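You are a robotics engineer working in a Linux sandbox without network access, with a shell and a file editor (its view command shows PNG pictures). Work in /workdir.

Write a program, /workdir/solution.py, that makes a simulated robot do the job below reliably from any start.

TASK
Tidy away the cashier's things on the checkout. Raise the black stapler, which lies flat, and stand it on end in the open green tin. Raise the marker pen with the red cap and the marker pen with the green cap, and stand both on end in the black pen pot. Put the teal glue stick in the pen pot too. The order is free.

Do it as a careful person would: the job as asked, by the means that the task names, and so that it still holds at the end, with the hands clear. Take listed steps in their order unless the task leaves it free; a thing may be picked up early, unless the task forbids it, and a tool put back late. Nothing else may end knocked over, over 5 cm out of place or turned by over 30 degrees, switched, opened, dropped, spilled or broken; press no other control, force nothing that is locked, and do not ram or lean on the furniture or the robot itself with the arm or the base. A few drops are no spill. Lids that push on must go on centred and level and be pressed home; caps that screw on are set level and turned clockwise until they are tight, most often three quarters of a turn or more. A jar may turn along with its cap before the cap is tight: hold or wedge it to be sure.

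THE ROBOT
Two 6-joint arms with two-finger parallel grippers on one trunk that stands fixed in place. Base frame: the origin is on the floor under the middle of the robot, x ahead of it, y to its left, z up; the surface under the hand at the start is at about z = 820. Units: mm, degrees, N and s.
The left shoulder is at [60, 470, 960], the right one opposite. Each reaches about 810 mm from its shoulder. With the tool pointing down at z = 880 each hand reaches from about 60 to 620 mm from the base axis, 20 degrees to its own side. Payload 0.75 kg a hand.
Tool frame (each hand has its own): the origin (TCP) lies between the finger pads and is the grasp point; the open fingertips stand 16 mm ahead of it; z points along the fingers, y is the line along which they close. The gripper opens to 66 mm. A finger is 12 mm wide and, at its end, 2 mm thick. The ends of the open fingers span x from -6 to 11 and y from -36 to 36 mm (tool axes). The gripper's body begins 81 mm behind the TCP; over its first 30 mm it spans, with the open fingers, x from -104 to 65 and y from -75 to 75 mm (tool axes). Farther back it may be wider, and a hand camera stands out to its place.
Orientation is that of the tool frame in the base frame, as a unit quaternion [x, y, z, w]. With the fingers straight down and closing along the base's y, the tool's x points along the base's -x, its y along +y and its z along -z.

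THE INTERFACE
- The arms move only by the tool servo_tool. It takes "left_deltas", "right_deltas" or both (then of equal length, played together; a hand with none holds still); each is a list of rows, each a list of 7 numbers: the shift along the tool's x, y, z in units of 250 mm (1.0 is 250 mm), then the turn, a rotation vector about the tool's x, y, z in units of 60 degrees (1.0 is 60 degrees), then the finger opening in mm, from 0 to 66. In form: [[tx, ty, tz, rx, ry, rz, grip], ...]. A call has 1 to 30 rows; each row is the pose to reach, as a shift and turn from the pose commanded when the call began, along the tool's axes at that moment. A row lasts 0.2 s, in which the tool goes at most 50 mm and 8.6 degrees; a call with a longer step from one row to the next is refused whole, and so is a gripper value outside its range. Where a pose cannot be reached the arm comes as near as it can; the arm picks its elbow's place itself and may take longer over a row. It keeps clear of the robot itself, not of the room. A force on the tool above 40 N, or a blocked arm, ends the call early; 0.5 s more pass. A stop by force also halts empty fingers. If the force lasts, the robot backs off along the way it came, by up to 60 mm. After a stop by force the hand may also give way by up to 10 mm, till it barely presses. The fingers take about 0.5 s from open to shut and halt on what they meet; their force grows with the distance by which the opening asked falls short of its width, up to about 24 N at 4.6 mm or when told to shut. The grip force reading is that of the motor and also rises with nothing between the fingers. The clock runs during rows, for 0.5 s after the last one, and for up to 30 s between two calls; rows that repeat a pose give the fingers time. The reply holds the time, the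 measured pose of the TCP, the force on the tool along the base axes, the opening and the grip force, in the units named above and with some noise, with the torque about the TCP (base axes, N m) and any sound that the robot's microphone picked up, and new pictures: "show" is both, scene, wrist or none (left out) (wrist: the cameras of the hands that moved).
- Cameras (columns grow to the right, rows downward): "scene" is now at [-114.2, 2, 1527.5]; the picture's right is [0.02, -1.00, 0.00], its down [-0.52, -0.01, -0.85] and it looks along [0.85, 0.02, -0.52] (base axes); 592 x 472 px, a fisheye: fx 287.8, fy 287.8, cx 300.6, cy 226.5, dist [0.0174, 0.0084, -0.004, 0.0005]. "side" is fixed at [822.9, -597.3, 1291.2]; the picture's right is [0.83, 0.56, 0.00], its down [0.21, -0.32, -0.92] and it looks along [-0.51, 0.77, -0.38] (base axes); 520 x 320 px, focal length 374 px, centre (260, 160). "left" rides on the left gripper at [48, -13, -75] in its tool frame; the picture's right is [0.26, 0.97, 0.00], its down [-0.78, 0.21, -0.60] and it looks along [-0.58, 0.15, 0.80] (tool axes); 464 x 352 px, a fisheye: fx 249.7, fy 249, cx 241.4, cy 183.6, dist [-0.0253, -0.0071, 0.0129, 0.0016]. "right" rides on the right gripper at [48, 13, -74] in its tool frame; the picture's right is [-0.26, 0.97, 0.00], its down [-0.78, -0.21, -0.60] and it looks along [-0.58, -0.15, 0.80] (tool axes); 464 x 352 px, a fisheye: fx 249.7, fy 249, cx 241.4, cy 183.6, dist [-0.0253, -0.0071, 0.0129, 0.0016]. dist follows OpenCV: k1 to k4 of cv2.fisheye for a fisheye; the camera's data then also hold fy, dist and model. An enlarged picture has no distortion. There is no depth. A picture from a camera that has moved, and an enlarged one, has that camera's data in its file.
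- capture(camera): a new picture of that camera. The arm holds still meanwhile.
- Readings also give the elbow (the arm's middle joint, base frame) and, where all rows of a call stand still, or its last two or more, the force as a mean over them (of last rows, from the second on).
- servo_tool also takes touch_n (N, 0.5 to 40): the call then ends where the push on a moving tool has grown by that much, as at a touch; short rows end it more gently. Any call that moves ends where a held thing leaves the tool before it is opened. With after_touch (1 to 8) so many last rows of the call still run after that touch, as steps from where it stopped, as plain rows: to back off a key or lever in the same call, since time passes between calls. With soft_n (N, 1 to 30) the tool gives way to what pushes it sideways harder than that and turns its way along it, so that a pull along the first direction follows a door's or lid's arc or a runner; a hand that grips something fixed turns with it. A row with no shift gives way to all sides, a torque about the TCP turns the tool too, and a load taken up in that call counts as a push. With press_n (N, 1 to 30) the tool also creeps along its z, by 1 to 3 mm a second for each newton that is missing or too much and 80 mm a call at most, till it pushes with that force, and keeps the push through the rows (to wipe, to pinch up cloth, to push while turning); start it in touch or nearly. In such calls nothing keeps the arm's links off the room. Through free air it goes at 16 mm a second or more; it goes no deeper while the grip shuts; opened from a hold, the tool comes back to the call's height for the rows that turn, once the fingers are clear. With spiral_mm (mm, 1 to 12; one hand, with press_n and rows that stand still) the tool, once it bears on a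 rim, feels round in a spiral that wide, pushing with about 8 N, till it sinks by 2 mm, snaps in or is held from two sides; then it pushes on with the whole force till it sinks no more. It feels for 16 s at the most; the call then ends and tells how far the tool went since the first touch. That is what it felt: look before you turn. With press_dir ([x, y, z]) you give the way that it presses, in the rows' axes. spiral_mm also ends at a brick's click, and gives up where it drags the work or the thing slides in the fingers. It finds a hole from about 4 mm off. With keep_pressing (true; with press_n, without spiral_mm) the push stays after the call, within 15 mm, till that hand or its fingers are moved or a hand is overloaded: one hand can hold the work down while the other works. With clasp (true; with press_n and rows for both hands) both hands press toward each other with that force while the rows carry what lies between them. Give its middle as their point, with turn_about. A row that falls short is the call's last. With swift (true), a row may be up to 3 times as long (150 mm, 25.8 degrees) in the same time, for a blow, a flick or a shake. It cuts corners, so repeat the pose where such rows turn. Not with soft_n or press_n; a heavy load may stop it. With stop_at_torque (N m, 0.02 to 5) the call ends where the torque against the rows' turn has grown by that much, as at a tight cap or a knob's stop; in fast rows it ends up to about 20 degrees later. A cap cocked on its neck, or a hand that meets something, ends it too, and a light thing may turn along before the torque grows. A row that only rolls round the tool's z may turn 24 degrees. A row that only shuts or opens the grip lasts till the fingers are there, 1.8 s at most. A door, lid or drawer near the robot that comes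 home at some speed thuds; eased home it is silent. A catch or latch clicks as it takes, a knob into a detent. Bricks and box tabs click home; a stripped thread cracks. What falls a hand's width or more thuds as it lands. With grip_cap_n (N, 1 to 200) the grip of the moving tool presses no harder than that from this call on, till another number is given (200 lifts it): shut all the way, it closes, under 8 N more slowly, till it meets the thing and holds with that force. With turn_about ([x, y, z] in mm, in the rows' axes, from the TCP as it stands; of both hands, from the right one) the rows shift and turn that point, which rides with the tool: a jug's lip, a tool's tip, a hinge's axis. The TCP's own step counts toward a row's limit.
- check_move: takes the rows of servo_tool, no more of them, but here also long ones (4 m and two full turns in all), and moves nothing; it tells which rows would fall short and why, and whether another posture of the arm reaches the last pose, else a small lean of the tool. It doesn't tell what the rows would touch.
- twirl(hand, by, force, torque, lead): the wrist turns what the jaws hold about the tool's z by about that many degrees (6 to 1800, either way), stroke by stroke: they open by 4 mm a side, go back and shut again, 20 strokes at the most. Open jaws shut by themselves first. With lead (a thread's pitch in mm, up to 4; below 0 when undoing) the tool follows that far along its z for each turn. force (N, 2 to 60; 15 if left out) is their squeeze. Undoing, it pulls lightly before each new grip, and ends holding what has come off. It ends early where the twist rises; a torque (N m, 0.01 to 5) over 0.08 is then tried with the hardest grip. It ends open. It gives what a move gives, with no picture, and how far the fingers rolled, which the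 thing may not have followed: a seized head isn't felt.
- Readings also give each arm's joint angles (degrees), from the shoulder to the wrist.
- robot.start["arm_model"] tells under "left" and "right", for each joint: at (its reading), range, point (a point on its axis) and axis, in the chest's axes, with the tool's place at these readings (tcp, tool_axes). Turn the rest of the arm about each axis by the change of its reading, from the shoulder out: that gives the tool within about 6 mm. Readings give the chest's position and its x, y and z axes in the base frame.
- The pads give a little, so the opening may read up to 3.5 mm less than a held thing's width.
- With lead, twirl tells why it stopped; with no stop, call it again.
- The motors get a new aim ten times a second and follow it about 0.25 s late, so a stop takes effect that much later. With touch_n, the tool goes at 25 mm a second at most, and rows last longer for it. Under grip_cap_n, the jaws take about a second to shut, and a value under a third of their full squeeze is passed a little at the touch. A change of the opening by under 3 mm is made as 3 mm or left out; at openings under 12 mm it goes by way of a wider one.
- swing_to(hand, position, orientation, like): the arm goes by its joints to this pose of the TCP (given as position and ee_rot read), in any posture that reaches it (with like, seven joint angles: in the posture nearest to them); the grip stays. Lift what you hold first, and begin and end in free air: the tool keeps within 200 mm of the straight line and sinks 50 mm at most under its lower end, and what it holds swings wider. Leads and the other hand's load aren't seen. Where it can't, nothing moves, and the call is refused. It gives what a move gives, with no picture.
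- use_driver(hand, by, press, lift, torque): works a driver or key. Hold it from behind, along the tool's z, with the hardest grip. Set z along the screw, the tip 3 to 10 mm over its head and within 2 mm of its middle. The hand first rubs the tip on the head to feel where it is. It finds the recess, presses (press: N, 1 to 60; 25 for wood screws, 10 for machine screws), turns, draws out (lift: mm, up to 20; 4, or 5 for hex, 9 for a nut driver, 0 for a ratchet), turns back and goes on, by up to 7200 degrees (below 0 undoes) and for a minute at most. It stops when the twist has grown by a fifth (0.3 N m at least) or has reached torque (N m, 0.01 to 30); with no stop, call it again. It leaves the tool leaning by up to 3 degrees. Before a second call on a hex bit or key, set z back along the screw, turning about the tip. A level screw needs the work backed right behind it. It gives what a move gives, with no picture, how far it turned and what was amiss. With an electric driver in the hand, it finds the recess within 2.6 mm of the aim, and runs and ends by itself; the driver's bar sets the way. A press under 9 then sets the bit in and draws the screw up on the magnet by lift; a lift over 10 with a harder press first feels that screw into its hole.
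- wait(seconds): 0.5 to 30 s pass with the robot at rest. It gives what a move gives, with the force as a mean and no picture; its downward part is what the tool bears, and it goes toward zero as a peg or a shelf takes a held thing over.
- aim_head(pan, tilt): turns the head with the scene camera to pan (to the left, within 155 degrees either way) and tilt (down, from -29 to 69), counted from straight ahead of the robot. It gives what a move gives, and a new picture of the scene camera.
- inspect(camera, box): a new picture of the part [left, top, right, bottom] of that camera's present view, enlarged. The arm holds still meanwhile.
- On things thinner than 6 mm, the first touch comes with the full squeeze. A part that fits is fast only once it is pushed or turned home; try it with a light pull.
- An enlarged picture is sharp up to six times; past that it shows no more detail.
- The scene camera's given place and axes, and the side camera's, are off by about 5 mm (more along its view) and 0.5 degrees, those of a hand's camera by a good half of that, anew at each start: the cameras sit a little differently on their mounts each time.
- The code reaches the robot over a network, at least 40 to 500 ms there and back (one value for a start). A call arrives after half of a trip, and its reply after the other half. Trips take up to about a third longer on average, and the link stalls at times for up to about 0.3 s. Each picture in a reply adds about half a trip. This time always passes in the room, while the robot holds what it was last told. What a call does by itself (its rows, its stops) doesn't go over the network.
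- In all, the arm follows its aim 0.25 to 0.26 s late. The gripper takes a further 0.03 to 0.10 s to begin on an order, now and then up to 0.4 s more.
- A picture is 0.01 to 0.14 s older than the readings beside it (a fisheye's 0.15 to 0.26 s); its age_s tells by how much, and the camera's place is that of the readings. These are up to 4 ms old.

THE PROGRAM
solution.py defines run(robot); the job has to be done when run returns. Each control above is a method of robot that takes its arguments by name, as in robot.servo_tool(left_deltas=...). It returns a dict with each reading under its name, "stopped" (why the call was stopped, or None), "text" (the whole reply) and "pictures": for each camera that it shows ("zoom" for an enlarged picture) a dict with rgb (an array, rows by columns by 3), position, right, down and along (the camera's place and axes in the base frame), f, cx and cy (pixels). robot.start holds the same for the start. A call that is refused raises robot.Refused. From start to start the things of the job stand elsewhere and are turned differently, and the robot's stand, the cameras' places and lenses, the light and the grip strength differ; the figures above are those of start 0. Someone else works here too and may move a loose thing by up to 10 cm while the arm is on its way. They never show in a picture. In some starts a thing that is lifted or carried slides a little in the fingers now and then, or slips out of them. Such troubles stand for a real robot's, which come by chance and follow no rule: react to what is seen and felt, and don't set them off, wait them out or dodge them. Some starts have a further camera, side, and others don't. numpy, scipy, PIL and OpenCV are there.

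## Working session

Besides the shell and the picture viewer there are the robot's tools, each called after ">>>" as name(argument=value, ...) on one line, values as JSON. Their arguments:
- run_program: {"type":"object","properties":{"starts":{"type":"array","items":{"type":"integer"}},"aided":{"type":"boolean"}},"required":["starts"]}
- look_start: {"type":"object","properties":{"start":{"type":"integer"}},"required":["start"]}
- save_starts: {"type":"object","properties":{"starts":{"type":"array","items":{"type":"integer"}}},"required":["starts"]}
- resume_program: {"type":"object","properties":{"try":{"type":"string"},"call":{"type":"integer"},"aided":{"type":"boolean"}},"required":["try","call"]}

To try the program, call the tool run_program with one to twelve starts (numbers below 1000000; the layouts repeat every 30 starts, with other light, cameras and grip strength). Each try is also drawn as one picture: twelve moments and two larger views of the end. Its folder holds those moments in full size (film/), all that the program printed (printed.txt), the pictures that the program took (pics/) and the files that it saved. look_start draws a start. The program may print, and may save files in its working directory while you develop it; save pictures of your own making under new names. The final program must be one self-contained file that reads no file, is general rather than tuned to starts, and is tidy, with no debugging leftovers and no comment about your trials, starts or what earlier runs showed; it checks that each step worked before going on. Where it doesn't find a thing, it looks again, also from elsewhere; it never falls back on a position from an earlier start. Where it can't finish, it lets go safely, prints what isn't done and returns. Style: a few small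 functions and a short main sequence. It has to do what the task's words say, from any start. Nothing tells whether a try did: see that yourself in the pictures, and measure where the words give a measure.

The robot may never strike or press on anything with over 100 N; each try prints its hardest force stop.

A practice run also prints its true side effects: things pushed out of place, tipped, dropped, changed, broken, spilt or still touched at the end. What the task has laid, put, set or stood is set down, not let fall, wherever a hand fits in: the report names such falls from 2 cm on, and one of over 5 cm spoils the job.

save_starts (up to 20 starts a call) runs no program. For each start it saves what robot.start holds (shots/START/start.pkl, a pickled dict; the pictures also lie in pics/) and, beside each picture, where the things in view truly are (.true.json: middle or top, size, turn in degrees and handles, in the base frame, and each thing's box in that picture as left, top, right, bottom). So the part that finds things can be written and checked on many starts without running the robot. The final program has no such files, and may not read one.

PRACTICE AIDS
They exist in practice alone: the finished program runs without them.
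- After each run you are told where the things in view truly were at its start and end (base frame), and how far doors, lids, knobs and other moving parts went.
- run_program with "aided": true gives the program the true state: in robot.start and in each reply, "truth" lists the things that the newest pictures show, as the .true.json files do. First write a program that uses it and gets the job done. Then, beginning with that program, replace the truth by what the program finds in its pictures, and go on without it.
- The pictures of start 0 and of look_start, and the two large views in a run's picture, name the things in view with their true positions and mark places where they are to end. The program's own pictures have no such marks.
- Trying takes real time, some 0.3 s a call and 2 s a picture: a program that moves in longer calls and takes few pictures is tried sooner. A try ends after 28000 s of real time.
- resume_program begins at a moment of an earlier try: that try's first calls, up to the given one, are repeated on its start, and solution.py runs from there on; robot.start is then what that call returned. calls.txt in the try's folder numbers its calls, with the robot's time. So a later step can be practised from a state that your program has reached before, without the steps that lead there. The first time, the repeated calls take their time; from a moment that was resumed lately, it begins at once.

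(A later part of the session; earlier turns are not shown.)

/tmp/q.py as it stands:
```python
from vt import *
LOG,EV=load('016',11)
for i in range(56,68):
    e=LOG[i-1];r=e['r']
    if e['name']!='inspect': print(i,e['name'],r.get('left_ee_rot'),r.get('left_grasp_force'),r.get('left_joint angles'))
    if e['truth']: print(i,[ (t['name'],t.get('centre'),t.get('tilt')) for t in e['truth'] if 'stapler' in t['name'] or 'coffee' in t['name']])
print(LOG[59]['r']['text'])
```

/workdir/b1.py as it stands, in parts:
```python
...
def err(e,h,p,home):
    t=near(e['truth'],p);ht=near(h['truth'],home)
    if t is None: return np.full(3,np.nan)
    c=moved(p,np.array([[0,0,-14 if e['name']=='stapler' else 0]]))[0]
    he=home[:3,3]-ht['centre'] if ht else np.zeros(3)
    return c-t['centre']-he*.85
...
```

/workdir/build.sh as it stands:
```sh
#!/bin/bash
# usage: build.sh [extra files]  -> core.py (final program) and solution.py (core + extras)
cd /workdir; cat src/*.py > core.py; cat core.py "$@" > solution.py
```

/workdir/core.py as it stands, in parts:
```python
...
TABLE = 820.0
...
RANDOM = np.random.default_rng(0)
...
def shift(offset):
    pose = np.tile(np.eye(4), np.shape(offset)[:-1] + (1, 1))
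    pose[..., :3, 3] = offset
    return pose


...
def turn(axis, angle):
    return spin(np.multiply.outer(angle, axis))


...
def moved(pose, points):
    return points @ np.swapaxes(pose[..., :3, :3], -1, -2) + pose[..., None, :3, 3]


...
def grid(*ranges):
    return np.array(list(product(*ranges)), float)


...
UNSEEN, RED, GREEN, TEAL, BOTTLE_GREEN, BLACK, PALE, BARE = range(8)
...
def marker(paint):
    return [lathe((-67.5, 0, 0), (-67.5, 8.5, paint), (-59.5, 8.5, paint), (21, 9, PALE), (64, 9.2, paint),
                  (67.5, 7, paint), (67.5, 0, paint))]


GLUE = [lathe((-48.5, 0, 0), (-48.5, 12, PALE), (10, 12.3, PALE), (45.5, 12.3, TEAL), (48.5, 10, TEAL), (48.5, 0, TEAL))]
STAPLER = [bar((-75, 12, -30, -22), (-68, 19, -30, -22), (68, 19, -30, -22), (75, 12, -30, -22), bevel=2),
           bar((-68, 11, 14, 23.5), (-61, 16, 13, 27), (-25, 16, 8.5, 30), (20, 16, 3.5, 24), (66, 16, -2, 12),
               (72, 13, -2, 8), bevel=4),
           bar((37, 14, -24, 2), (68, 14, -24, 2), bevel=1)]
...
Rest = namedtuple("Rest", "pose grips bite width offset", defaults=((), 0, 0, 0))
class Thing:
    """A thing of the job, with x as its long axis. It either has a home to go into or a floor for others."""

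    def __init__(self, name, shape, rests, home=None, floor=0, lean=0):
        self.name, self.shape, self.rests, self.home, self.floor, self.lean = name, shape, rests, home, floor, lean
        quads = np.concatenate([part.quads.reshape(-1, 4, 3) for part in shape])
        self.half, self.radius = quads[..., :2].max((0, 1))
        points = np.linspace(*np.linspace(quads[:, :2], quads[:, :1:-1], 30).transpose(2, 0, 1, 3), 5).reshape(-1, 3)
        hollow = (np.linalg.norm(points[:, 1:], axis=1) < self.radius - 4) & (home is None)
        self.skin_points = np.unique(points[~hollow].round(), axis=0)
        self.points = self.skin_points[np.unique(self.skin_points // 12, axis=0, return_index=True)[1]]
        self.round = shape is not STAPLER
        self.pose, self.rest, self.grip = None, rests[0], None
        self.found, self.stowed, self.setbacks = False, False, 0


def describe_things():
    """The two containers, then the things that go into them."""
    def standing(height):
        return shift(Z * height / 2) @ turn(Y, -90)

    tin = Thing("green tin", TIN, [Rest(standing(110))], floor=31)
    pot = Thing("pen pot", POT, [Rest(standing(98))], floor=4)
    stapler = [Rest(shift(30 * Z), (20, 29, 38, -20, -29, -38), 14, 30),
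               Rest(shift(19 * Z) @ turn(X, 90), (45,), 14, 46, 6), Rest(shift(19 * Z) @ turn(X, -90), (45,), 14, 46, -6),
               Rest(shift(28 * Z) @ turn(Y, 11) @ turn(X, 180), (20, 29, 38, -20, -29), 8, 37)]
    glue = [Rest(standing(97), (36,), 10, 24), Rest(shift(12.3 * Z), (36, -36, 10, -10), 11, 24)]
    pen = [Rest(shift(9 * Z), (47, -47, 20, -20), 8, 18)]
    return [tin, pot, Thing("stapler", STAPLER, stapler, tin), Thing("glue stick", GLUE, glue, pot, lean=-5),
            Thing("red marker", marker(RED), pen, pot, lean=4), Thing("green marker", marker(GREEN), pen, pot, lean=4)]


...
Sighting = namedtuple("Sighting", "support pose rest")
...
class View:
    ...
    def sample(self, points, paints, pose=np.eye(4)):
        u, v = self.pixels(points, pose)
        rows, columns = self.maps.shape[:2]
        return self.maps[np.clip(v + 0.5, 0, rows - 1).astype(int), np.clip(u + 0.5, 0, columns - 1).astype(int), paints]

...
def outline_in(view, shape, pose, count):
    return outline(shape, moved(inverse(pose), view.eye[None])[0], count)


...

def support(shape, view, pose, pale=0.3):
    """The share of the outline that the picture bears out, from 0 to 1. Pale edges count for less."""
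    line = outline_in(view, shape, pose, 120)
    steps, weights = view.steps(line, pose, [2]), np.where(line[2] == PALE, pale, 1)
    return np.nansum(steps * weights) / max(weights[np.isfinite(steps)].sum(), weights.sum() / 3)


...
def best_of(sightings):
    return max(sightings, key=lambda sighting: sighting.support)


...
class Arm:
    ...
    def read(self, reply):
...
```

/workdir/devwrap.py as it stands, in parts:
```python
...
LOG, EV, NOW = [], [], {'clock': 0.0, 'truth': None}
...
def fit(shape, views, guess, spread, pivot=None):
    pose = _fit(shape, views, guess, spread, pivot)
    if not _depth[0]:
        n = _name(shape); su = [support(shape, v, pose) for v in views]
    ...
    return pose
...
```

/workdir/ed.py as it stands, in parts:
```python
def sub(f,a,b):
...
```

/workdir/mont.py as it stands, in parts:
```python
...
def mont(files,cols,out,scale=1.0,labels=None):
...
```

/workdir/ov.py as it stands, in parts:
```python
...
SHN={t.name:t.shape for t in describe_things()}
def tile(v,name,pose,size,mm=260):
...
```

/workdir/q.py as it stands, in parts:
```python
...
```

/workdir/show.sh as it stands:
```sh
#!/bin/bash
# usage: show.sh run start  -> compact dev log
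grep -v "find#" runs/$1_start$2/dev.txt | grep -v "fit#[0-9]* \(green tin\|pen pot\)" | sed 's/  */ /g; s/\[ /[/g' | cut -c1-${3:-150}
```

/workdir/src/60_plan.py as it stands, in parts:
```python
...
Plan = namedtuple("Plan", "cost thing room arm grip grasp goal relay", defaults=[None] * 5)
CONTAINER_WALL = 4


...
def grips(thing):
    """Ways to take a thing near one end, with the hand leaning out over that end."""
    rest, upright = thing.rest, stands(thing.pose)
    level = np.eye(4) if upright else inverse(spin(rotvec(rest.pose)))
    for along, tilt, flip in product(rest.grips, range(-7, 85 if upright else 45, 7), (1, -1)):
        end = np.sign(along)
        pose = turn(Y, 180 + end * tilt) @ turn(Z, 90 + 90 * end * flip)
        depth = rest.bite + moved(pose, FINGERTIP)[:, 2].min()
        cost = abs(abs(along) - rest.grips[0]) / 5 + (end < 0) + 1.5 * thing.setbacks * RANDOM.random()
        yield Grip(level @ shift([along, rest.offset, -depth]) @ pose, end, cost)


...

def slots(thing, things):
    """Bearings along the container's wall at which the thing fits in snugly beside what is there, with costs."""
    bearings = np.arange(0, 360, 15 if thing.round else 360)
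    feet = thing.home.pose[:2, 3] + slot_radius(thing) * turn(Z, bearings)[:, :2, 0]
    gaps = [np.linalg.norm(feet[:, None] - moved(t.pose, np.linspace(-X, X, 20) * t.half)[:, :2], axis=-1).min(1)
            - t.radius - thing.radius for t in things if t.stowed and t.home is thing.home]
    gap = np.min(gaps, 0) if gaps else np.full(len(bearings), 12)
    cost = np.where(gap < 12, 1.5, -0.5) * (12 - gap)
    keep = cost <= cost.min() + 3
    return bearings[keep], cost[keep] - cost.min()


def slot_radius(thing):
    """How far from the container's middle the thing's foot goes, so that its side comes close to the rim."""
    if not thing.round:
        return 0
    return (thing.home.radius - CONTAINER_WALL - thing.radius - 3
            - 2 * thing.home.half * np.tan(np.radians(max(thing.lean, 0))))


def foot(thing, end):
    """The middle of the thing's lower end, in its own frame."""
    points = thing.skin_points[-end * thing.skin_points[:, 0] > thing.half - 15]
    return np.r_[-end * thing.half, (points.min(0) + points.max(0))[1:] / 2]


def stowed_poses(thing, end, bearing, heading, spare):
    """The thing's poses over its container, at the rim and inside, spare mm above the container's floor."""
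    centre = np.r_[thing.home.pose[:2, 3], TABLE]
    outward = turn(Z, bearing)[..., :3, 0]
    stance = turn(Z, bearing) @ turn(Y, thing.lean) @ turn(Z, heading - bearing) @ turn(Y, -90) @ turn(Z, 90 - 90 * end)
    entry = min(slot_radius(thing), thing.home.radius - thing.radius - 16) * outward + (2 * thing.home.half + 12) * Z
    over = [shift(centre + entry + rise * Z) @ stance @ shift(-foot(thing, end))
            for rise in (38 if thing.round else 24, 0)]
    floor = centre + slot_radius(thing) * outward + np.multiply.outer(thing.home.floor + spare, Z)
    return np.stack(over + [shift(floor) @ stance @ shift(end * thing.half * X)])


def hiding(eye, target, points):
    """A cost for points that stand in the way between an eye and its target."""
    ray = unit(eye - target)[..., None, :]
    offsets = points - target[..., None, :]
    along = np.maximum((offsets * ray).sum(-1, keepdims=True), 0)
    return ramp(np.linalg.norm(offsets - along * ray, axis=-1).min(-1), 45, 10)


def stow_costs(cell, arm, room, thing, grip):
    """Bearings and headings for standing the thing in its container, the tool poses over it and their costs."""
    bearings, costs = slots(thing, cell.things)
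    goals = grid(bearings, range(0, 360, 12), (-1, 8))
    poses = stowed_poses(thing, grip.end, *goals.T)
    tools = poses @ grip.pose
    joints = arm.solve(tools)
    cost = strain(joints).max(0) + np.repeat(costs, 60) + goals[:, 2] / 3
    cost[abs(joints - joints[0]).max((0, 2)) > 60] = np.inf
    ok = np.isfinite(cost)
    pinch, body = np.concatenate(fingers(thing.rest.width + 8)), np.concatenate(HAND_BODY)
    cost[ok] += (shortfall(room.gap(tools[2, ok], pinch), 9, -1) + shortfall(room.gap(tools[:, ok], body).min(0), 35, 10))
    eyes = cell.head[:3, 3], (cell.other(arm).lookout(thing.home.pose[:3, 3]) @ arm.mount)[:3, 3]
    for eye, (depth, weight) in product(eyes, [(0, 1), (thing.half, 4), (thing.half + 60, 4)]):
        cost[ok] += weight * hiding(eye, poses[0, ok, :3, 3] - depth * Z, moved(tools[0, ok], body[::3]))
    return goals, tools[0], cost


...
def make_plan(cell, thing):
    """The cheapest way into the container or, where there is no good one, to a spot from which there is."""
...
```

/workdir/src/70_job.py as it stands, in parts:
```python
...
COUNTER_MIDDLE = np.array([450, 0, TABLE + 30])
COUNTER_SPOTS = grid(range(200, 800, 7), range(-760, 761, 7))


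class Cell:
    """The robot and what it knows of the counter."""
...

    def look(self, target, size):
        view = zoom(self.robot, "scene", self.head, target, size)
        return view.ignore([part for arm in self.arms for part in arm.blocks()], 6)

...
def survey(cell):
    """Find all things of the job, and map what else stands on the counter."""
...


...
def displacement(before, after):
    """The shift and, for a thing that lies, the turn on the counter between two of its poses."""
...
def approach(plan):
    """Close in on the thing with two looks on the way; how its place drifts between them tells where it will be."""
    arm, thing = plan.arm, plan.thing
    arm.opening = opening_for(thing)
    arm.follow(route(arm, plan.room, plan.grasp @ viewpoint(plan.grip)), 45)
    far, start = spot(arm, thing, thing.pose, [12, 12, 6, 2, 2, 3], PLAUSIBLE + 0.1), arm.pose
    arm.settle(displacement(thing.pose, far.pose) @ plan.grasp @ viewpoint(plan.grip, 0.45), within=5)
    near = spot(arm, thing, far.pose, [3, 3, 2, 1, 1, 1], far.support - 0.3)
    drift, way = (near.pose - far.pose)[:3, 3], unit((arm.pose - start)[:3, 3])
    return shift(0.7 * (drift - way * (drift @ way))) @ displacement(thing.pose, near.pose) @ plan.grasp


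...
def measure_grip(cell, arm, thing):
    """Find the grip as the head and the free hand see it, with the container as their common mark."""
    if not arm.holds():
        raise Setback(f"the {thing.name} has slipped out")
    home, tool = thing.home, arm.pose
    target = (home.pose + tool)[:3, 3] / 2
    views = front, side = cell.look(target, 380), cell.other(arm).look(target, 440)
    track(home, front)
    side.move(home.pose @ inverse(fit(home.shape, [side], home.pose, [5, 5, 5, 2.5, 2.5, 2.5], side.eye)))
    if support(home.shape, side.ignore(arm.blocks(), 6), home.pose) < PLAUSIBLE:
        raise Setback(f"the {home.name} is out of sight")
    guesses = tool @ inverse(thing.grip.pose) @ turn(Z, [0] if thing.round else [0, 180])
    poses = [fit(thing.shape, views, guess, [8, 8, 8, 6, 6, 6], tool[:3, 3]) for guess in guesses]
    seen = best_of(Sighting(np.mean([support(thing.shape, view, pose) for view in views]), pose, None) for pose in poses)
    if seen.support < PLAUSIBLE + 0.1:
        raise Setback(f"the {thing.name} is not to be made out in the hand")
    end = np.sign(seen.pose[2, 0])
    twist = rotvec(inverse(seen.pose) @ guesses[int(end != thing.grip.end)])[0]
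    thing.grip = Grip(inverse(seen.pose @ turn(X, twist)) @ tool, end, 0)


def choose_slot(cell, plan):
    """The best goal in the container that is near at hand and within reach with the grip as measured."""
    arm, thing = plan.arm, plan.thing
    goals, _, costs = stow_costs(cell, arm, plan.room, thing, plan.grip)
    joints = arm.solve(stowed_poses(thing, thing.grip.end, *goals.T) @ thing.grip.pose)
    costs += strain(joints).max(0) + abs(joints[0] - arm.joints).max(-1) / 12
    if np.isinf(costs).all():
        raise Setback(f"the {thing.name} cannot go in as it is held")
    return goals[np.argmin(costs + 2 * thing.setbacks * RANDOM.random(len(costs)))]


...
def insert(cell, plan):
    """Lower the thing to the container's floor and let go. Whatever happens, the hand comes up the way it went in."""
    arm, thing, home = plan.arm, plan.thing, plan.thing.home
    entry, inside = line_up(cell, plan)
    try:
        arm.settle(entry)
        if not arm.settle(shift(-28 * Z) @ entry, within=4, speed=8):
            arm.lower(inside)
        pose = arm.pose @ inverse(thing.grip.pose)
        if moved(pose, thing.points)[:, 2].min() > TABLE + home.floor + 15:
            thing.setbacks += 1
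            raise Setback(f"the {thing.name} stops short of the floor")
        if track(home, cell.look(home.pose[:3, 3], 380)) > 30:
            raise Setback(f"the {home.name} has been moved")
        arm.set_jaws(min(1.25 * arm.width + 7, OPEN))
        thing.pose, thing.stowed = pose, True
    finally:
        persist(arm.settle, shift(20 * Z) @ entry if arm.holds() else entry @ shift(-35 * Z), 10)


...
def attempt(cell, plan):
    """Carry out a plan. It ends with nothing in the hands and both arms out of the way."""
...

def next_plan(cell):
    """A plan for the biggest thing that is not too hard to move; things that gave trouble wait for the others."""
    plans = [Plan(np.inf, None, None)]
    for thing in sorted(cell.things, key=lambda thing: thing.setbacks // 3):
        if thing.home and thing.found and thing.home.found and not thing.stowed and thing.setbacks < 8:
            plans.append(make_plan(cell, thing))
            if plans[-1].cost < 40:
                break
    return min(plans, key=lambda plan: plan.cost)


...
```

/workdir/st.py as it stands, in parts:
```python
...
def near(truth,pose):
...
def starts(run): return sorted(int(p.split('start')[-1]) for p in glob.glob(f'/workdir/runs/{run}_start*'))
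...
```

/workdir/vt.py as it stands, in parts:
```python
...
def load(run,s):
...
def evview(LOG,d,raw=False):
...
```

```bash
cd /workdir && cp -r src src_v3 && cat ed.py && python - <<'E'
from ed import sub
sub(50,"np.array([-172, -95, 32, -176, 5, -176]), np.array([172, 70, 165, 176, 123, 176])","np.array([-172, -95, 32, -174, 5, -174]), np.array([172, 69, 165, 174, 123, 174])")
sub(50,"148, 176)","148, 174)")
# colour edges against blanked pixels
sub(30,'''        """How sharply each paint ends at each border point; NaN where the picture does not tell."""
        points, outward, paints = border
        steps = np.array([self.sample(points - reach * outward, paints, poses)
                          - self.sample(points + reach * outward, paints, poses) for reach in reaches])
''','''        """How sharply each paint ends at each border point; NaN where the picture does not tell."""
        points, outward, paints = border
        inner, outer = np.array([[self.sample(points + side * reach * outward, paints, poses) for reach in reaches]
                                 for side in (-1, 1)])
        steps = inner - np.where(np.isnan(outer) & np.isin(paints, COLOURS), 0, outer)
''')
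sub(30,"self.maps[..., [RED, GREEN, TEAL]]","self.maps[..., COLOURS]")
sub(20,'''Skin = namedtuple''','''COLOURS = [RED, GREEN, TEAL]
Skin = namedtuple''')
E
./build.sh devwrap.py; for k in 32 41; do python q.py 018 34 $k; done
```

```text
def sub(f,a,b):
    f='/workdir/src/'+[n for n in __import__('os').listdir('/workdir/src') if n.startswith(str(f))][0]
    s=open(f).read(); assert s.count(a)==1,(f,a,s.count(a)); open(f,'w').write(s.replace(a,b))
[ -3.1 -10.8   5.9] [ 0.4 -3.1 -1.9] [np.float64(0.87), np.float64(0.86)]
[ -2.6 -11.1   5.5] [ 0.7 -3.6 -0.4] [np.float64(0.87), np.float64(0.86)]
[ -3.2 -10.7   5.4] [ 1.2 -2.5 -7.4] [np.float64(0.86), np.float64(0.84)]
[ -2.9 -10.9   5.6] [ 1.1 -3.2  0.7] [np.float64(0.87), np.float64(0.85)]
[-9.8 -6.6  7.5] [5.9 6.1 1.8] [np.float64(0.74), np.float64(0.79)]
[-6.6 -7.   6.9] [ 5.4  2.  -4.7] [np.float64(0.8), np.float64(0.84)]
[ -3.8 -10.1   5.9] [ 0.  -3.3 -5.9] [np.float64(0.87), np.float64(0.84)]
[ -3.1 -10.9   5.3] [ 0.9 -1.6 -5.7] [np.float64(0.87), np.float64(0.85)]
[-2.1  1.9 -1.3] [3.2 2.7 5.1] [np.float64(0.8), np.float64(0.81)]
[-0.1 -0.5 -1. ] [-0.3  0.8 -5.5] [np.float64(0.81), np.float64(0.88)]
[-1.8  2.  -1. ] [2.8 2.  3.2] [np.float64(0.8), np.float64(0.83)]
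[-0.3 -0.1 -1.3] [-0.2 -0.9  6.6] [np.float64(0.81), np.float64(0.86)]
[-0.1 -0.2 -1.6] [-0.2 -0.9  9.4] [np.float64(0.82), np.float64(0.86)]
[-2.8  2.1 -0.7] [3.4 3.3 5.1] [np.float64(0.79), np.float64(0.84)]
[-4.5 -0.3 -0.8] [0.  5.9 8.9] [np.float64(0.78), np.float64(0.76)]
[ 0.2 -0.3 -1.5] [ 0.1 -0.8 11.8] [np.float64(0.82), np.float64(0.87)]
```

```bash
cd /workdir && cat st.py | head -20; cat > b3.py <<'E'
# stereo benchmark on logged (corrected, blanked) views: centre error percentiles per thing
from vt import *
from st import *
from ov import SHN,tile
from b1 import err
import sys
from multiprocessing import Pool
def job(a):
    run,s=a;LOG,EV=load(run,s);out=[]
    for k,e in enumerate(EV):
        if e['kind']=='fit' and len(e['views'])==2 and e['name'][:3] in WHO:
            h=next(x for x in EV[k::-1] if x['kind']=='find')
            if e['name']=='stapler':
                o=EV[k+1] if EV[k+1]['kind']=='fit' and len(EV[k+1]['views'])==2 else EV[k-1]
                if sum(o['sup'])>sum(e['sup']): continue
            vs=[evview(LOG,d) for d in e['views']];sh=SHN[e['name']];t=time.time();p=fit(sh,vs,e['guess'],e['spread'],e['pivot']);t=time.time()-t
            out.append((e['name'][:3],run,s,k,np.linalg.norm(err(e,h,e['pose'],h['pose'])),np.linalg.norm(err(e,h,p,h['pose'])),np.mean([support(sh,v,p) for v in vs]),t))
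    return out
WHO=sys.argv[1].split(',')
if __name__=='__main__':
    R=sum(Pool(2).map(job,[(r,s) for r in sys.argv[2:] for s in starts(r)]),[])
    for n in WHO:
        M=np.array([r[4:] for r in R if r[0]==n]);q=[50,75,90,97,100]
        print(n,len(M),'old',np.nanpercentile(M[:,0],q),'new',np.nanpercentile(M[:,1],q),'sup',np.percentile(M[:,2],[0,3,10,50]).round(2).tolist(),'mean %.3f'%M[:,2].mean(),'t %.2f'%M[:,3].mean())
        print([(r[1],r[2],r[3],round(r[5]),round(float(r[6]),2)) for r in R if r[0]==n and (r[5]>6.5 or r[6]<.5)])
E
time python b3.py glu,red,gre,sta 017 018
python - <<'E'
from ed import sub
sub(30,'''        moves = np.r_[found.population, found.x + lengthwise, found.x + 0.15 * RANDOM.normal(size=(200, 6))].clip(-4, 4)
''','''        swung = RANDOM.normal(size=(1500, 6)) * [0.15, 0.15, 0.15, 0.9, 0.9, 0.3]
        moves = np.r_[found.population[:10], found.x + lengthwise, found.x + swung].clip(-4, 4)
''')
E
./build.sh devwrap.py;python b3.py glu,red,gre,sta 017 018
```

```text
from vt import *
import sys
def near(truth,pose):
    c=[t for t in truth if 'centre' in t]
    return min(c,key=lambda t:np.linalg.norm(pose[:3,3]-t['centre'])) if c else None
def stereo(EV): return [k for k,e in enumerate(EV) if e['kind']=='fit' and len(e['views'])==2]
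def starts(run): return sorted(int(p.split('start')[-1]) for p in glob.glob(f'/workdir/runs/{run}_start*'))
if __name__=='__main__':
  for s in starts(sys.argv[1]):
    LOG,EV=load(sys.argv[1],s);row=[];last=None
    for k in stereo(EV):
        e=EV[k];n=e['name'][:3]
        row.append(('\n   '+n if n!=last else '')+' #%d[%d%d|%d%d]'%(k,*[max(0,10*x) for x in(EV[k-2]['sup'][0],EV[k-1]['sup'][0],*e['sup'])]));last=n
    print(s,''.join(row).replace('\n   ',' ; '))
glu 72 old [2.8 4.1 5.2 5.9 9.7] new [2.7 3.7 5.  6.  7.6] sup [0.64, 0.67, 0.73, 0.81] mean 0.805 t 0.14
[('017', 12, 45, 7, 0.82), ('018', 34, 106, 8, 0.78)]
red 57 old [3.  3.8 5.  6.1 6.6] new [3.1 4.  4.8 6.2 6.5] sup [0.58, 0.6, 0.64, 0.74] mean 0.730 t 0.14
[('017', 7, 91, 7, 0.78)]
gre 58 old [2.9 3.4 4.6 6.8 7.3] new [3.  3.5 4.8 6.2 7.8] sup [0.53, 0.59, 0.66, 0.75] mean 0.746 t 0.14
[('018', 44, 74, 8, 0.86)]
sta 79 old [ 3.4  4.9  7.3  9.2 11.5] new [ 3.4  4.9  6.7  8.4 13.9] sup [0.43, 0.47, 0.5, 0.59] mean 0.590 t 0.15
[('017', 8, 23, 7, 0.55), ('017', 8, 27, 7, 0.55), ('017', 12, 28, 2, 0.48), ('017', 19, 30, 7, 0.51), ('017', 22, 14, 8, 0.64), ('017', 22, 18, 7, 0.61), ('018', 33, 20, 9, 0.65), ('018', 33, 24, 3, 0.5), ('018', 35, 15, 5, 0.49), ('018', 35, 19, 5, 0.5), ('018', 53, 20, 7, 0.52), ('018', 53, 24, 14, 0.51), ('018', 53, 28, 14, 0.48), ('018', 54, 14, 3, 0.5), ('018', 54, 22, 4, 0.47), ('018', 54, 26, 3, 0.44), ('018', 54, 30, 3, 0.43), ('018', 54, 34, 4, 0.46), ('018', 58, 32, 6, 0.48)]
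glu 72 old [2.8 4.1 5.2 5.9 9.7] new [2.7 3.9 5.2 6.3 7.9] sup [0.66, 0.69, 0.72, 0.81] mean 0.803 t 0.18
[('018', 34, 106, 8, 0.79)]
red 57 old [3.  3.8 5.  6.1 6.6] new [3.2 4.  4.9 6.5 7.5] sup [0.57, 0.61, 0.64, 0.74] mean 0.730 t 0.18
[('017', 7, 91, 7, 0.76), ('017', 22, 55, 7, 0.66)]
gre 58 old [2.9 3.4 4.6 6.8 7.3] new [2.9 3.5 5.1 6.1 8.1] sup [0.53, 0.61, 0.67, 0.75] mean 0.747 t 0.18
[('018', 44, 74, 8, 0.86)]
sta 79 old [ 3.4  4.9  7.3  9.2 11.5] new [ 3.5  5.2  6.4  8.6 14.6] sup [0.45, 0.47, 0.49, 0.58] mean 0.588 t 0.19
[('017', 7, 11, 4, 0.47), ('017', 12, 28, 3, 0.46), ('017', 19, 30, 8, 0.51), ('017', 22, 18, 7, 0.61), ('018', 33, 20, 9, 0.66), ('018', 33, 24, 8, 0.59), ('018', 34, 18, 5, 0.5), ('018', 35, 15, 4, 0.47), ('018', 53, 20, 8, 0.54), ('018', 53, 24, 10, 0.52), ('018', 53, 28, 15, 0.48), ('018', 54, 14, 4, 0.49), ('018', 54, 22, 2, 0.47), ('018', 54, 26, 3, 0.48), ('018', 54, 30, 5, 0.49), ('018', 54, 34, 1, 0.45), ('018', 58, 24, 5, 0.49), ('018', 58, 32, 5, 0.49)]
real	0m26.696s
user	0m51.240s
sys	0m1.201s
```

```bash
cd /workdir && ./show.sh 018 53 170 | sed -n 14,36p | grep "fit#"; python ov.py 4 380 018:53:24,28 018:54:26,34
```

```text
 66.2 c49 fit#20 stapler d [4.4 11.6 -3.4] rot [-1.8 -1.7 -1.3] sup [0.73, 0.35] err [-2.8 19.7 -4.3] tilt 91 yaw 81.0
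 66.2 c49 fit#21 stapler d [-1.6 9.6 -4.5] rot [0.1 -2.9 8. ] sup [0.34, 0.18] err [-8.8 17.6 -5.4] tilt 91 yaw 81.0
 69.8 c53 fit#24 stapler d [0.6 0.6 -1. ] rot [-0.1 0.4 -2. ] sup [0.72, 0.34] err [-0.8 19.5 -3.9] tilt 89 yaw 2.0
 69.8 c53 fit#25 stapler d [1. 3.7 -1.6] rot [4.2 -0.5 7.1] sup [0.25, 0.36] err [-0.4 22.6 -4.5] tilt 89 yaw 2.0
 76.4 c60 fit#28 stapler d [0.7 0.2 -1.6] rot [-0.3 0.5 -2. ] sup [0.7, 0.35] err [-0.4 20.5 -6. ] tilt 89 yaw 6.0
 76.4 c60 fit#29 stapler d [-1.3 2. -32.5] rot [-0.3 6.8 6.3] sup [0.26, 0.47] err [-2.4 22.4 -36.9] tilt 89 yaw 6.0
 120.1 c86 fit#38 glue stick d [6.7 -22.7 -6.7] rot [1.2 -2.4 -1.5] sup [0.83] err [7. -20. -6.2] tilt 0 yaw 62.0
```

View /workdir/view/a.png

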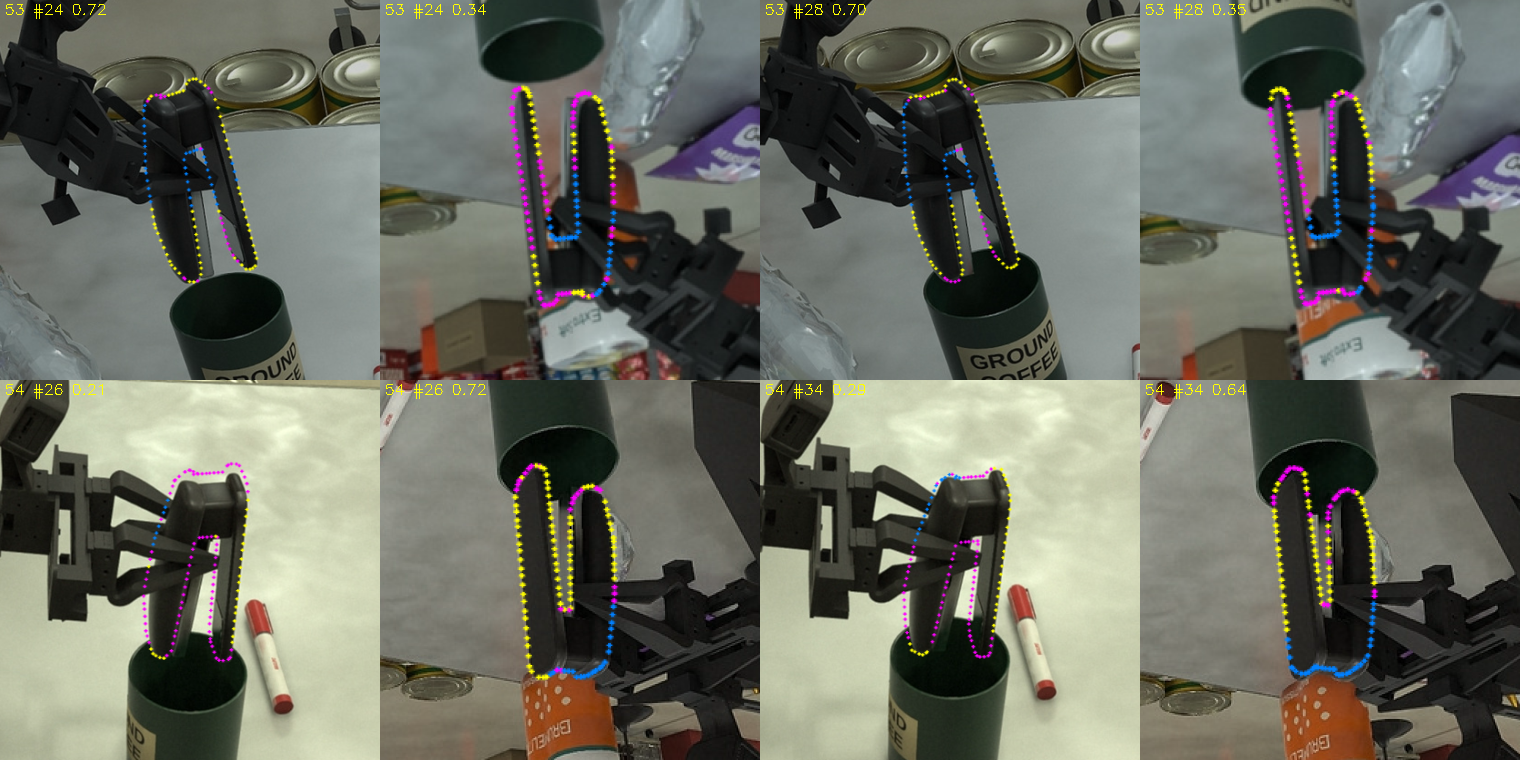

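```bash
cd /workdir && cat > b4.py <<'E'
# repeatability of the stereo fit: spread of the lower end over repeats
from vt import *
from st import *
from ov import SHN,tile
import sys
from multiprocessing import Pool
def sup(shape,view,pose,reach):
    line=outline_in(view,shape,pose,120);steps,w=view.steps(line,pose,reach),np.where(line[2]==PALE,.3,1)
    return np.nansum(steps*w)/max(w[np.isfinite(steps)].sum(),w.sum()/3)
def job(a):
    run,s=a;LOG,EV=load(run,s);out=[]
    for k,e in enumerate(EV):
        if e['kind']=='fit' and len(e['views'])==2 and e['name'][:3] in WHO:
            n=e['name'][:3]
            if e['name']=='stapler':
                o=EV[k+1] if EV[k+1]['kind']=='fit' and len(EV[k+1]['views'])==2 else EV[k-1]
                if sum(o['sup'])>sum(e['sup']): n='bad'
            vs=[evview(LOG,d) for d in e['views']];sh=SHN[e['name']];t=time.time();P=np.array([fit(sh,vs,e['guess'],e['spread'],e['pivot']) for _ in range(1 if n=='bad' else 3)]);t=time.time()-t
            f=P[:,:3,3]-P[:,:3,0]*np.sign(P[:,2:3,0])*{'glu':48}.get(n,70)
            out.append((n,run,s,k,np.linalg.norm(f[:,None]-f,axis=-1).max(),np.mean([sup(sh,v,P[0],[2]) for v in vs]),np.mean([sup(sh,v,P[0],[3.5]) for v in vs]),t/3))
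    return out
WHO=sys.argv[1].split(',')
if __name__=='__main__':
    R=sum(Pool(2).map(job,[(r,s) for r in sys.argv[2:] for s in starts(r)]),[])
    for n in WHO+['bad']*('sta' in WHO):
        M=np.array([r[4:] for r in R if r[0]==n]);q=[50,75,90,97,100]
        print(n,len(M),'spread',np.nanpercentile(M[:,0],q),'sup2',np.percentile(M[:,1],[0,10,50,100]).round(2).tolist(),'sup3.5',np.percentile(M[:,2],[0,10,50,100]).round(2).tolist(),'t %.2f'%M[:,3].mean())
E
python b4.py glu,red,gre,sta 017 018
python - <<'E'
from ed import sub
sub(30,"for count, reaches in (50, [4]), (120, [0.7, 2]):","for count, reaches in (50, [4]), (120, [1, 2.5]), (120, [0.7, 2]):")
E
./build.sh devwrap.py;python b4.py glu,red,gre,sta 017 018
```

```text
glu 72 spread [ 1.2  2.3  8.2 14.2 18.7] sup2 [0.66, 0.73, 0.81, 0.89] sup3.5 [0.74, 0.79, 0.86, 0.91] t 0.18
red 57 spread [0.6 0.9 1.2 1.6 2.7] sup2 [0.58, 0.64, 0.74, 0.84] sup3.5 [0.6, 0.69, 0.77, 0.85] t 0.18
gre 58 spread [0.8 1.2 1.6 3.2 4.7] sup2 [0.54, 0.68, 0.76, 0.86] sup3.5 [0.59, 0.69, 0.78, 0.88] t 0.18
sta 79 spread [1.8 2.6 5.  7.5 9.1] sup2 [0.42, 0.49, 0.58, 0.79] sup3.5 [0.54, 0.56, 0.66, 0.82] t 0.19
bad 79 spread [0. 0. 0. 0. 0.] sup2 [0.25, 0.32, 0.37, 0.52] sup3.5 [0.28, 0.34, 0.42, 0.57] t 0.06
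glu 72 spread [ 0.9  2.2  3.1 15.3 16.6] sup2 [0.67, 0.74, 0.81, 0.89] sup3.5 [0.74, 0.8, 0.86, 0.91] t 0.25
red 57 spread [0.7 0.9 1.3 1.9 3. ] sup2 [0.58, 0.64, 0.74, 0.85] sup3.5 [0.62, 0.68, 0.77, 0.85] t 0.25
gre 58 spread [0.8 1.1 1.5 3.  3.4] sup2 [0.53, 0.66, 0.76, 0.85] sup3.5 [0.57, 0.7, 0.78, 0.88] t 0.25
sta 79 spread [1.3 2.1 3.9 6.6 9. ] sup2 [0.41, 0.5, 0.59, 0.78] sup3.5 [0.48, 0.58, 0.65, 0.83] t 0.27
bad 79 spread [0. 0. 0. 0. 0.] sup2 [0.29, 0.32, 0.38, 0.5] sup3.5 [0.31, 0.35, 0.42, 0.59] t 0.09
```

```bash
cd /workdir && sed -i "s/^        print(n,len(M),'spread'/        print([(r[1],r[2],r[3],round(r[4])) for r in R if r[0]==n and r[4]>5.5]);print(n,len(M),'spread'/" b4.py && python b4.py glu 017 018 && cat > q.py <<'E'
from vt import *
from ov import SHN,tile
import sys
ims=[];lab=[]
for a in sys.argv[1:]:
    run,s,k=a.split(':');k=int(k)
    LOG,EV=load(run,s);e=EV[k];vs=[evview(LOG,d) for d in e['views']];sh=SHN[e['name']]
    P=np.array([fit(sh,vs,e['guess'],e['spread'],e['pivot']) for _ in range(10)]);f=P[:,:3,3]-P[:,:3,0]*np.sign(P[:,2:3,0])*50
    D=np.linalg.norm(f[:,None]-f,axis=-1)
    for i in np.unravel_index(D.argmax(),D.shape):
        for v in vs: ims.append(tile(v,e['name'],P[i],300,190));lab.append('%s %.2f n%d'%(a,support(sh,v,P[i],1),(D[i]<4).sum()))
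mont(ims,4,'view/a.png',1,lab)
E
```

```text
[('017', 8, 41, 6), ('018', 34, 115, 16), ('018', 34, 130, 14), ('018', 34, 133, 16), ('018', 57, 44, 6)]
glu 72 spread [ 1.1  1.7  4.  12.8 16. ] sup2 [0.67, 0.73, 0.81, 0.9] sup3.5 [0.74, 0.8, 0.86, 0.91] t 0.25
```

```bash
cd /workdir && python q.py 018:34:115 018:34:130 018:57:44
```

```text
(no output)
```

View /workdir/view/a.png

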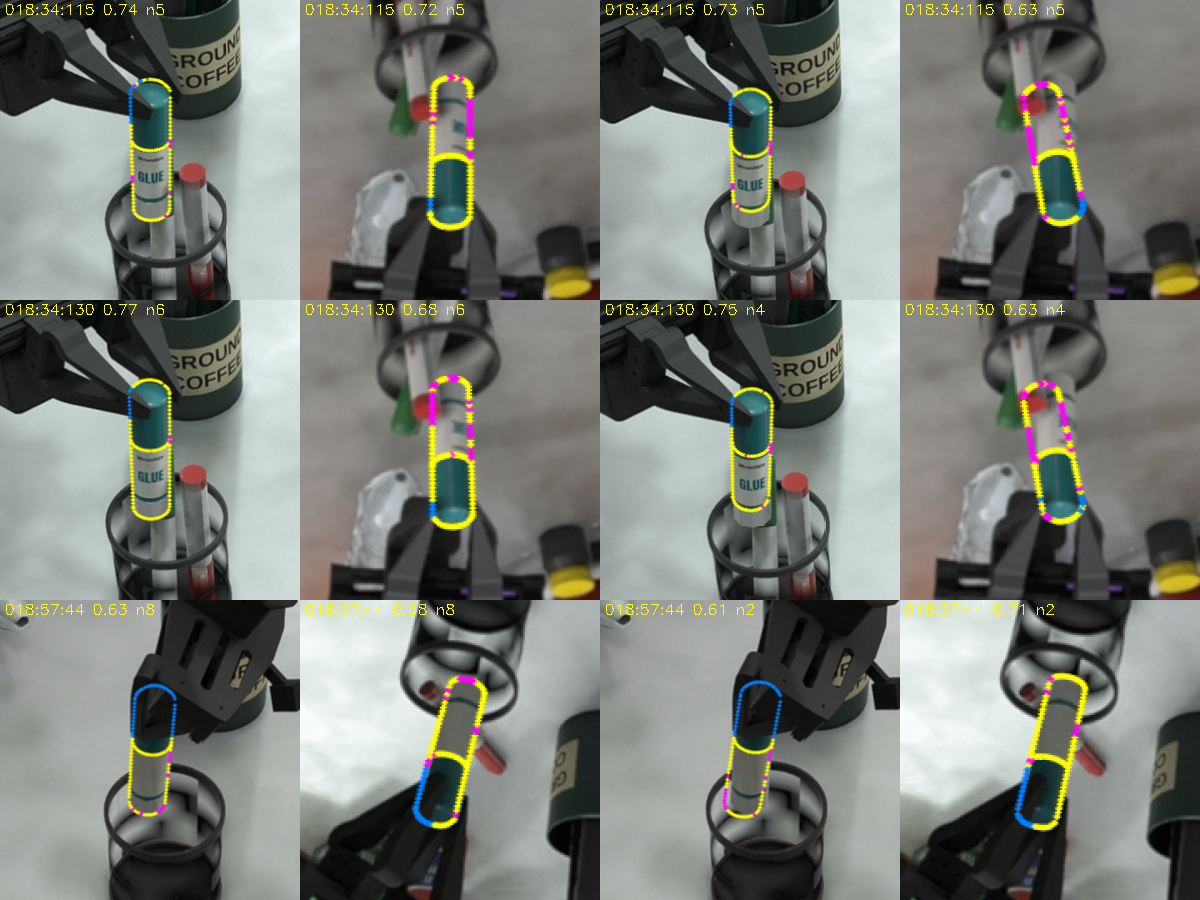

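```bash
cd /workdir && grep -n "pale=" src/*.py *.py | grep -v "^core\|^solution"; python - <<'E'
from ed import sub
sub(30,'''def support(shape, view, pose, pale=0.3):''','''def support(shape, view, pose, reach=2):''')
sub(30,'''view.steps(line, pose, [2]), np.where(line[2] == PALE, pale, 1)''','''view.steps(line, pose, [reach]), np.where(line[2] == PALE, 0.3, 1)''')
sub(70,'''    seen = best_of(Sighting(np.mean([support(thing.shape, view, pose) for view in views]), pose, None) for pose in poses)
''','''    seen = best_of(Sighting(np.mean([support(thing.shape, view, pose, 3) for view in views]), pose, None)
                   for pose in poses)
''')
# stances
sub(20,'''    """A thing of the job, with x as its long axis. It either has a home to go into or a floor for others."""

    def __init__(self, name, shape, rests, home=None, floor=0, lean=0):
        self.name, self.shape, self.rests, self.home, self.floor, self.lean = name, shape, rests, home, floor, lean
''','''    """A thing of the job, with x as its long axis. It either has a floor for others or a home to go into.

    Each stance tells how far from the middle of that home its axis may run, at the floor and at the rim.
    """

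    def __init__(self, name, shape, rests, home=None, stances=(), floor=0):
        self.name, self.shape, self.rests = name, shape, rests
        self.home, self.stances, self.floor = home, stances, floor
''')
sub(20,'''    return [tin, pot, Thing("stapler", STAPLER, stapler, tin), Thing("glue stick", GLUE, glue, pot, lean=-5),
            Thing("red marker", marker(RED), pen, pot, lean=4), Thing("green marker", marker(GREEN), pen, pot, lean=4)]
''','''    leaning_out = [(16, 23), (19, 23), (22, 23)]
    return [tin, pot, Thing("stapler", STAPLER, stapler, tin, [(0, 0)]),
            Thing("glue stick", GLUE, glue, pot, [(21, 13), (20, 17)]),
            Thing("red marker", marker(RED), pen, pot, leaning_out),
            Thing("green marker", marker(GREEN), pen, pot, leaning_out)]
''')
sub(20,"Rest(standing(97), (36,), 10, 24)","Rest(standing(97), (37,), 10, 24)")
sub(20,"self.found, self.stowed, self.setbacks = False, False, 0","self.found, self.stowed, self.tries = False, False, 0")
sub(60,"CONTAINER_WALL = 4\n","")
sub(60,"thing.setbacks","thing.tries")
s=open('src/60_plan.py').read()
a=s.index('def slots(');b=s.index('def foot(')
s=s[:a]+'''def slots(thing, things):
    """The best bearings and stances in the container, with costs. While more is to come, things go in snugly."""
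    if not thing.round:
        return np.zeros((1, 3)), np.zeros(1)
    mates = [t for t in things if t.home is thing.home and t is not thing]
    snug = -0.1 if all(t.stowed for t in mates) else 0.4
    options = []
    for bearing, (rank, stance) in product(range(0, 360, 15), enumerate(thing.stances)):
        axis = thing.home.pose[:2, 3] + np.outer(stance, turn(Z, bearing)[:2, 0])
        gap = min([np.linalg.norm(axis[:, None] - moved(t.pose, np.linspace(-X, X, 20) * t.half)[:, :2], axis=-1).min()
                   - t.radius - thing.radius for t in mates if t.stowed], default=12)
        options.append((2 * rank ** 2 + ((12 - gap) ** 2 / 5 if gap < 12 else snug * (gap - 12)), bearing, *stance))
    options = np.array(sorted(options))
    options = options[options[:, 0] <= options[7, 0]]
    return options[:, 1:], options[:, 0] - options[0, 0]


'''+s[b:]
a=s.index('def stowed_poses(');b=s.index('def hiding(')
s=s[:a]+'''def stowed_poses(thing, end, bearing, at_floor, at_rim, heading, spare):
    """The thing's poses over its container, at the rim and inside, spare mm above the container's floor."""
    home = thing.home
    frame = shift(np.r_[home.pose[:2, 3], TABLE]) @ turn(Z, bearing)
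    lean = np.degrees(np.arctan2(at_rim - at_floor, 2 * home.half))
    stance = turn(Y, lean) @ turn(Z, heading - bearing) @ turn(Y, -90) @ turn(Z, 90 - 90 * end)
    entry = np.multiply.outer(np.minimum(at_floor, at_rim), X) + (2 * home.half + 12) * Z
    floor = np.multiply.outer(at_floor, X) + np.multiply.outer(home.floor + spare, Z)
    over = [shift(entry + rise * Z) @ stance @ shift(-foot(thing, end)) for rise in (38 if thing.round else 24, 0)]
    return frame @ np.stack(over + [shift(floor) @ stance @ shift(end * thing.half * X)])


'''+s[b:]
open('src/60_plan.py','w').write(s)
sub(60,'''    """Bearings and headings for standing the thing in its container, the tool poses over it and their costs."""
    bearings, costs = slots(thing, cell.things)
    goals = grid(bearings, range(0, 360, 12), (-1, 8))
''','''    """Goals for standing the thing in its container, the tool poses over them and their costs."""
    places, costs = slots(thing, cell.things)
    ways = grid(range(0, 360, 12), (-1, 8))
    goals = np.array([(*place, *way) for place, way in product(places, ways)])
''')
sub(60,"np.repeat(costs, 60) + goals[:, 2] / 3","np.repeat(costs, len(ways)) + goals[:, -1] / 2")
# job
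sub(70,'''    """Close in on the thing with two looks on the way; how its place drifts between them tells where it will be."""
''','''    """Close in on the thing with two looks on the way; how its place drifts between them tells where it will be.

    The arm's readings tell the height better than its camera does.
    """
''')
sub(70,'''    return shift(0.7 * (drift - way * (drift @ way))) @ displacement(thing.pose, near.pose) @ plan.grasp
''','''    grasp = shift(0.7 * (drift - way * (drift @ way))) @ displacement(thing.pose, near.pose) @ plan.grasp
    grasp[2, 3] = plan.grasp[2, 3] + 0.25 * (far.pose - thing.pose)[2, 3]
    return grasp
''')
sub(70,"2 * thing.setbacks * RANDOM","2 * thing.tries * RANDOM")
sub(70,'''TABLE + home.floor + 15:
            thing.setbacks += 1
''','''TABLE + home.floor + 16 + 2 * thing.tries:
            thing.tries += 1
''')
s=open('src/70_job.py').read()
a=s.index('def next_plan(')
s=s[:a]+'''def next_plan(cell, waiting):
    """A plan for the biggest thing that is not too hard to move; things that gave much trouble wait for the others."""
    plans = [Plan(np.inf, waiting[0], None)]
    for thing in sorted(waiting, key=lambda thing: thing.tries // 6):
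        if thing.found and thing.home.found:
            plans.append(make_plan(cell, thing))
            if plans[-1].cost < 40:
                break
    return min(plans, key=lambda plan: plan.cost)


def run(robot):
    cell = Cell(robot)
    survey(cell)
    while waiting := [thing for thing in cell.undone() if thing.tries < MOST_TRIES]:
        plan = next_plan(cell, waiting)
        if np.isfinite(plan.cost):
            attempt(cell, plan)
        plan.thing.tries += 1 if np.isfinite(plan.cost) else 4
        survey(cell)
    for thing in cell.undone():
        print(f"Not done: the {thing.name} is not in the {thing.home.name}.")
'''
open('src/70_job.py','w').write(s)
sub(70,'''    def look(self, target, size):''','''    def undone(self):
        return [thing for thing in self.things if thing.home and not thing.stowed]

    def look(self, target, size):''')
sub(70,"range(-760, 761, 7))\n","range(-760, 761, 7))\nMOST_TRIES = 11\n")
E
grep -n setbacks src/*.py t6.py t7.py devwrap.py; ./build.sh devwrap.py; cat pl.sh; time ./pl.sh
```

```text
src/30_vision.py:110:def support(shape, view, pose, pale=0.3):
#!/bin/bash
(python3 t6.py $(seq 0 14) > /tmp/a1.txt 2>&1 & python3 t6.py $(seq 15 29) > /tmp/a2.txt 2>&1; wait); cat /tmp/a1.txt /tmp/a2.txt | sed 's/ s36//; s/ s47//g; s/ d-1//g; s/ r0//g; s/ y0//g' | sed -E 's/[a-z]{3} [lr] +-?[0-6]\.[0-9] e[+-]1( s[0-9]+)? t-?[0-9]+ [AB]( d8)?( r[48])? ?\|?//g; s/ +/ /g'
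Traceback (most recent call last):
 File "/workdir/t6.py", line 33, in <module>
 p=next_plan(c);cost,th,room=p[:3]
TypeError: next_plan() missing 1 required positional argument: 'waiting'
Traceback (most recent call last):
 File "/workdir/t6.py", line 33, in <module>
 p=next_plan(c);cost,th,room=p[:3]
TypeError: next_plan() missing 1 required positional argument: 'waiting'
real	0m0.566s
user	0m1.012s
sys	0m0.093s
```

```bash
cd /workdir && sed -i 's/p=next_plan(c);/p=next_plan(c,c.undone() or c.things[-1:]);/' t6.py && sed -n 25,50p t6.py
```

```text
if __name__=='__main__':
  for s in map(int,sys.argv[1:]):
    c,H,ins=setup(s);row=[];t0=time.time()
    if any(t.pose is None for t in c.things): print(s,'missing',[t.name for t in c.things if t.pose is None]);continue
    for t in c.things: t.found=True
    if 1:
        for k in range(8):
            if all(t.stowed for t in c.things[2:]): break
            p=next_plan(c,c.undone() or c.things[-1:]);cost,th,room=p[:3]
            if np.isinf(cost): row.append('NONE');break
            a=p.arm;g=p.grip
            txt='%s %s %4.1f e%+d s%d t%d %s'%(th.name[:3],a.name[0],cost,g.end,abs(g.pose[0,3]),tiltof(g),'A' if g.pose[0,0]*g.end>0 else 'B')
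            txt+='' if p.relay else ' d%d'%p.goal[2]
            try:
                a.joints=a.solve(a.rest);a.width=50;route(a,room,p.grasp@viewpoint(g))
                a.joints=a.solve(shift(40*Z)@p.grasp);a.width=th.rest.width
                goal=(shift(50*Z)@p.goal if p.relay else stowed_poses(th,g.end,*p.goal)[0])@g.pose
                path=route(a,room,goal,moved(inverse(g.pose),th.points));P=a.forward(path)
                txt+=' r%d y%d'%(abs(np.degrees(np.arcsin(p.grasp[2,1]))).round(),abs(np.degrees(np.arcsin(p.grasp[:3,1]@th.pose[:3,0]))).round())
            except Setback as e: txt+=' NOROUTE'
            row.append(txt+(' RELAY' if p.relay else ''))
            if p.relay: th.pose=p.goal
            else: th.pose=stowed_poses(th,g.end,*p.goal)[2];th.stowed=True
    print('%2d'%s,' | '.join(row),'%.0fs'%(time.time()-t0),flush=True)
```

```bash
cd /workdir && sed -i "s/%p.goal\[2\]/%p.goal[-1]/" t6.py && time timeout 570 ./pl.sh
```

```text
Traceback (most recent call last):
 File "/workdir/t6.py", line 33, in <module>
 p=next_plan(c,c.undone() or c.things[-1:]);cost,th,room=p[:3]
 ^^^^^^^^
AttributeError: 'FakeCell' object has no attribute 'undone'
Traceback (most recent call last):
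 File "/workdir/t6.py", line 33, in <module>
 p=next_plan(c,c.undone() or c.things[-1:]);cost,th,room=p[:3]
 ^^^^^^^^
AttributeError: 'FakeCell' object has no attribute 'undone'
real	0m0.707s
user	0m1.143s
sys	0m0.129s
```

```bash
cd /workdir && sed -i "s/c.undone() or c.things\[-1:\]/Cell.undone(c)/" t6.py && time timeout 570 ./pl.sh
```

```text
 0 13s
 1 sta r 15.7 e+1 s20 t28 A r4 | 17s
 2 sta r 10.6 e+1 s29 t14 A r8 | r16 | gre r 14.7 e-1 t42 A r8 y15 14s
 3 r24 | 15s
 4 glu r 10.7 e+1 s37 t42 A d8 | 15s
 5 sta l 12.0 e-1 s38 t7 B | red r 8.0 e+1 t7 B r24 | 16s
 6 sta l 7.2 e-1 s20 t14 A | 17s
 7 sta l 16.9 e-1 s29 t21 A r8 | red r 11.1 e-1 t35 A r16 | 17s
 8 red r 31.6 e+1 t21 B r32 y25 | 18s
 9 16s
10 sta r 10.1 e+1 s29 t28 A r4 | 12s
11 15s
12 sta l 13.0 e+1 s38 t0 B | 17s
13 sta r 10.3 e-1 s38 t35 A r4 | 15s
14 gre r 10.5 e-1 t42 A r8 13s
15 r16 | 16s
16 glu r 12.5 e+1 s37 t21 B RELAY | 20s
17 glu r 8.8 e+1 s37 t49 A d8 | r16 | 16s
18 red r 8.5 e-1 t21 A r8 y15 | gre l 7.3 e-1 t21 A 16s
19 sta l 11.9 e+1 s20 t28 A RELAY | 21s
20 sta l 11.9 e+1 s20 t35 B RELAY | 22s
21 16s
22 sta l 38.2 e-1 s29 t-7 B d8 r4 | red r 9.9 e+1 t21 A r24 y14 | 15s
23 glu l 7.1 e+1 s37 t49 A d8 | 14s
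24 sta l 7.2 e-1 s20 t14 A r8 | red r 10.3 e-1 t28 A r24 y14 | 14s
25 sta l 17.5 e+1 s20 t42 A RELAY | 21s
26 sta l 10.9 e+1 s20 t28 A RELAY | 22s
27 sta l 15.9 e+1 s38 t-7 B r8 | 15s
28 14s
29 sta l 17.3 e+1 s20 t7 A RELAY | sta r 8.5 e-1 s20 t21 A | 18s
real	4m21.822s
user	7m49.146s
sys	0m17.224s
```

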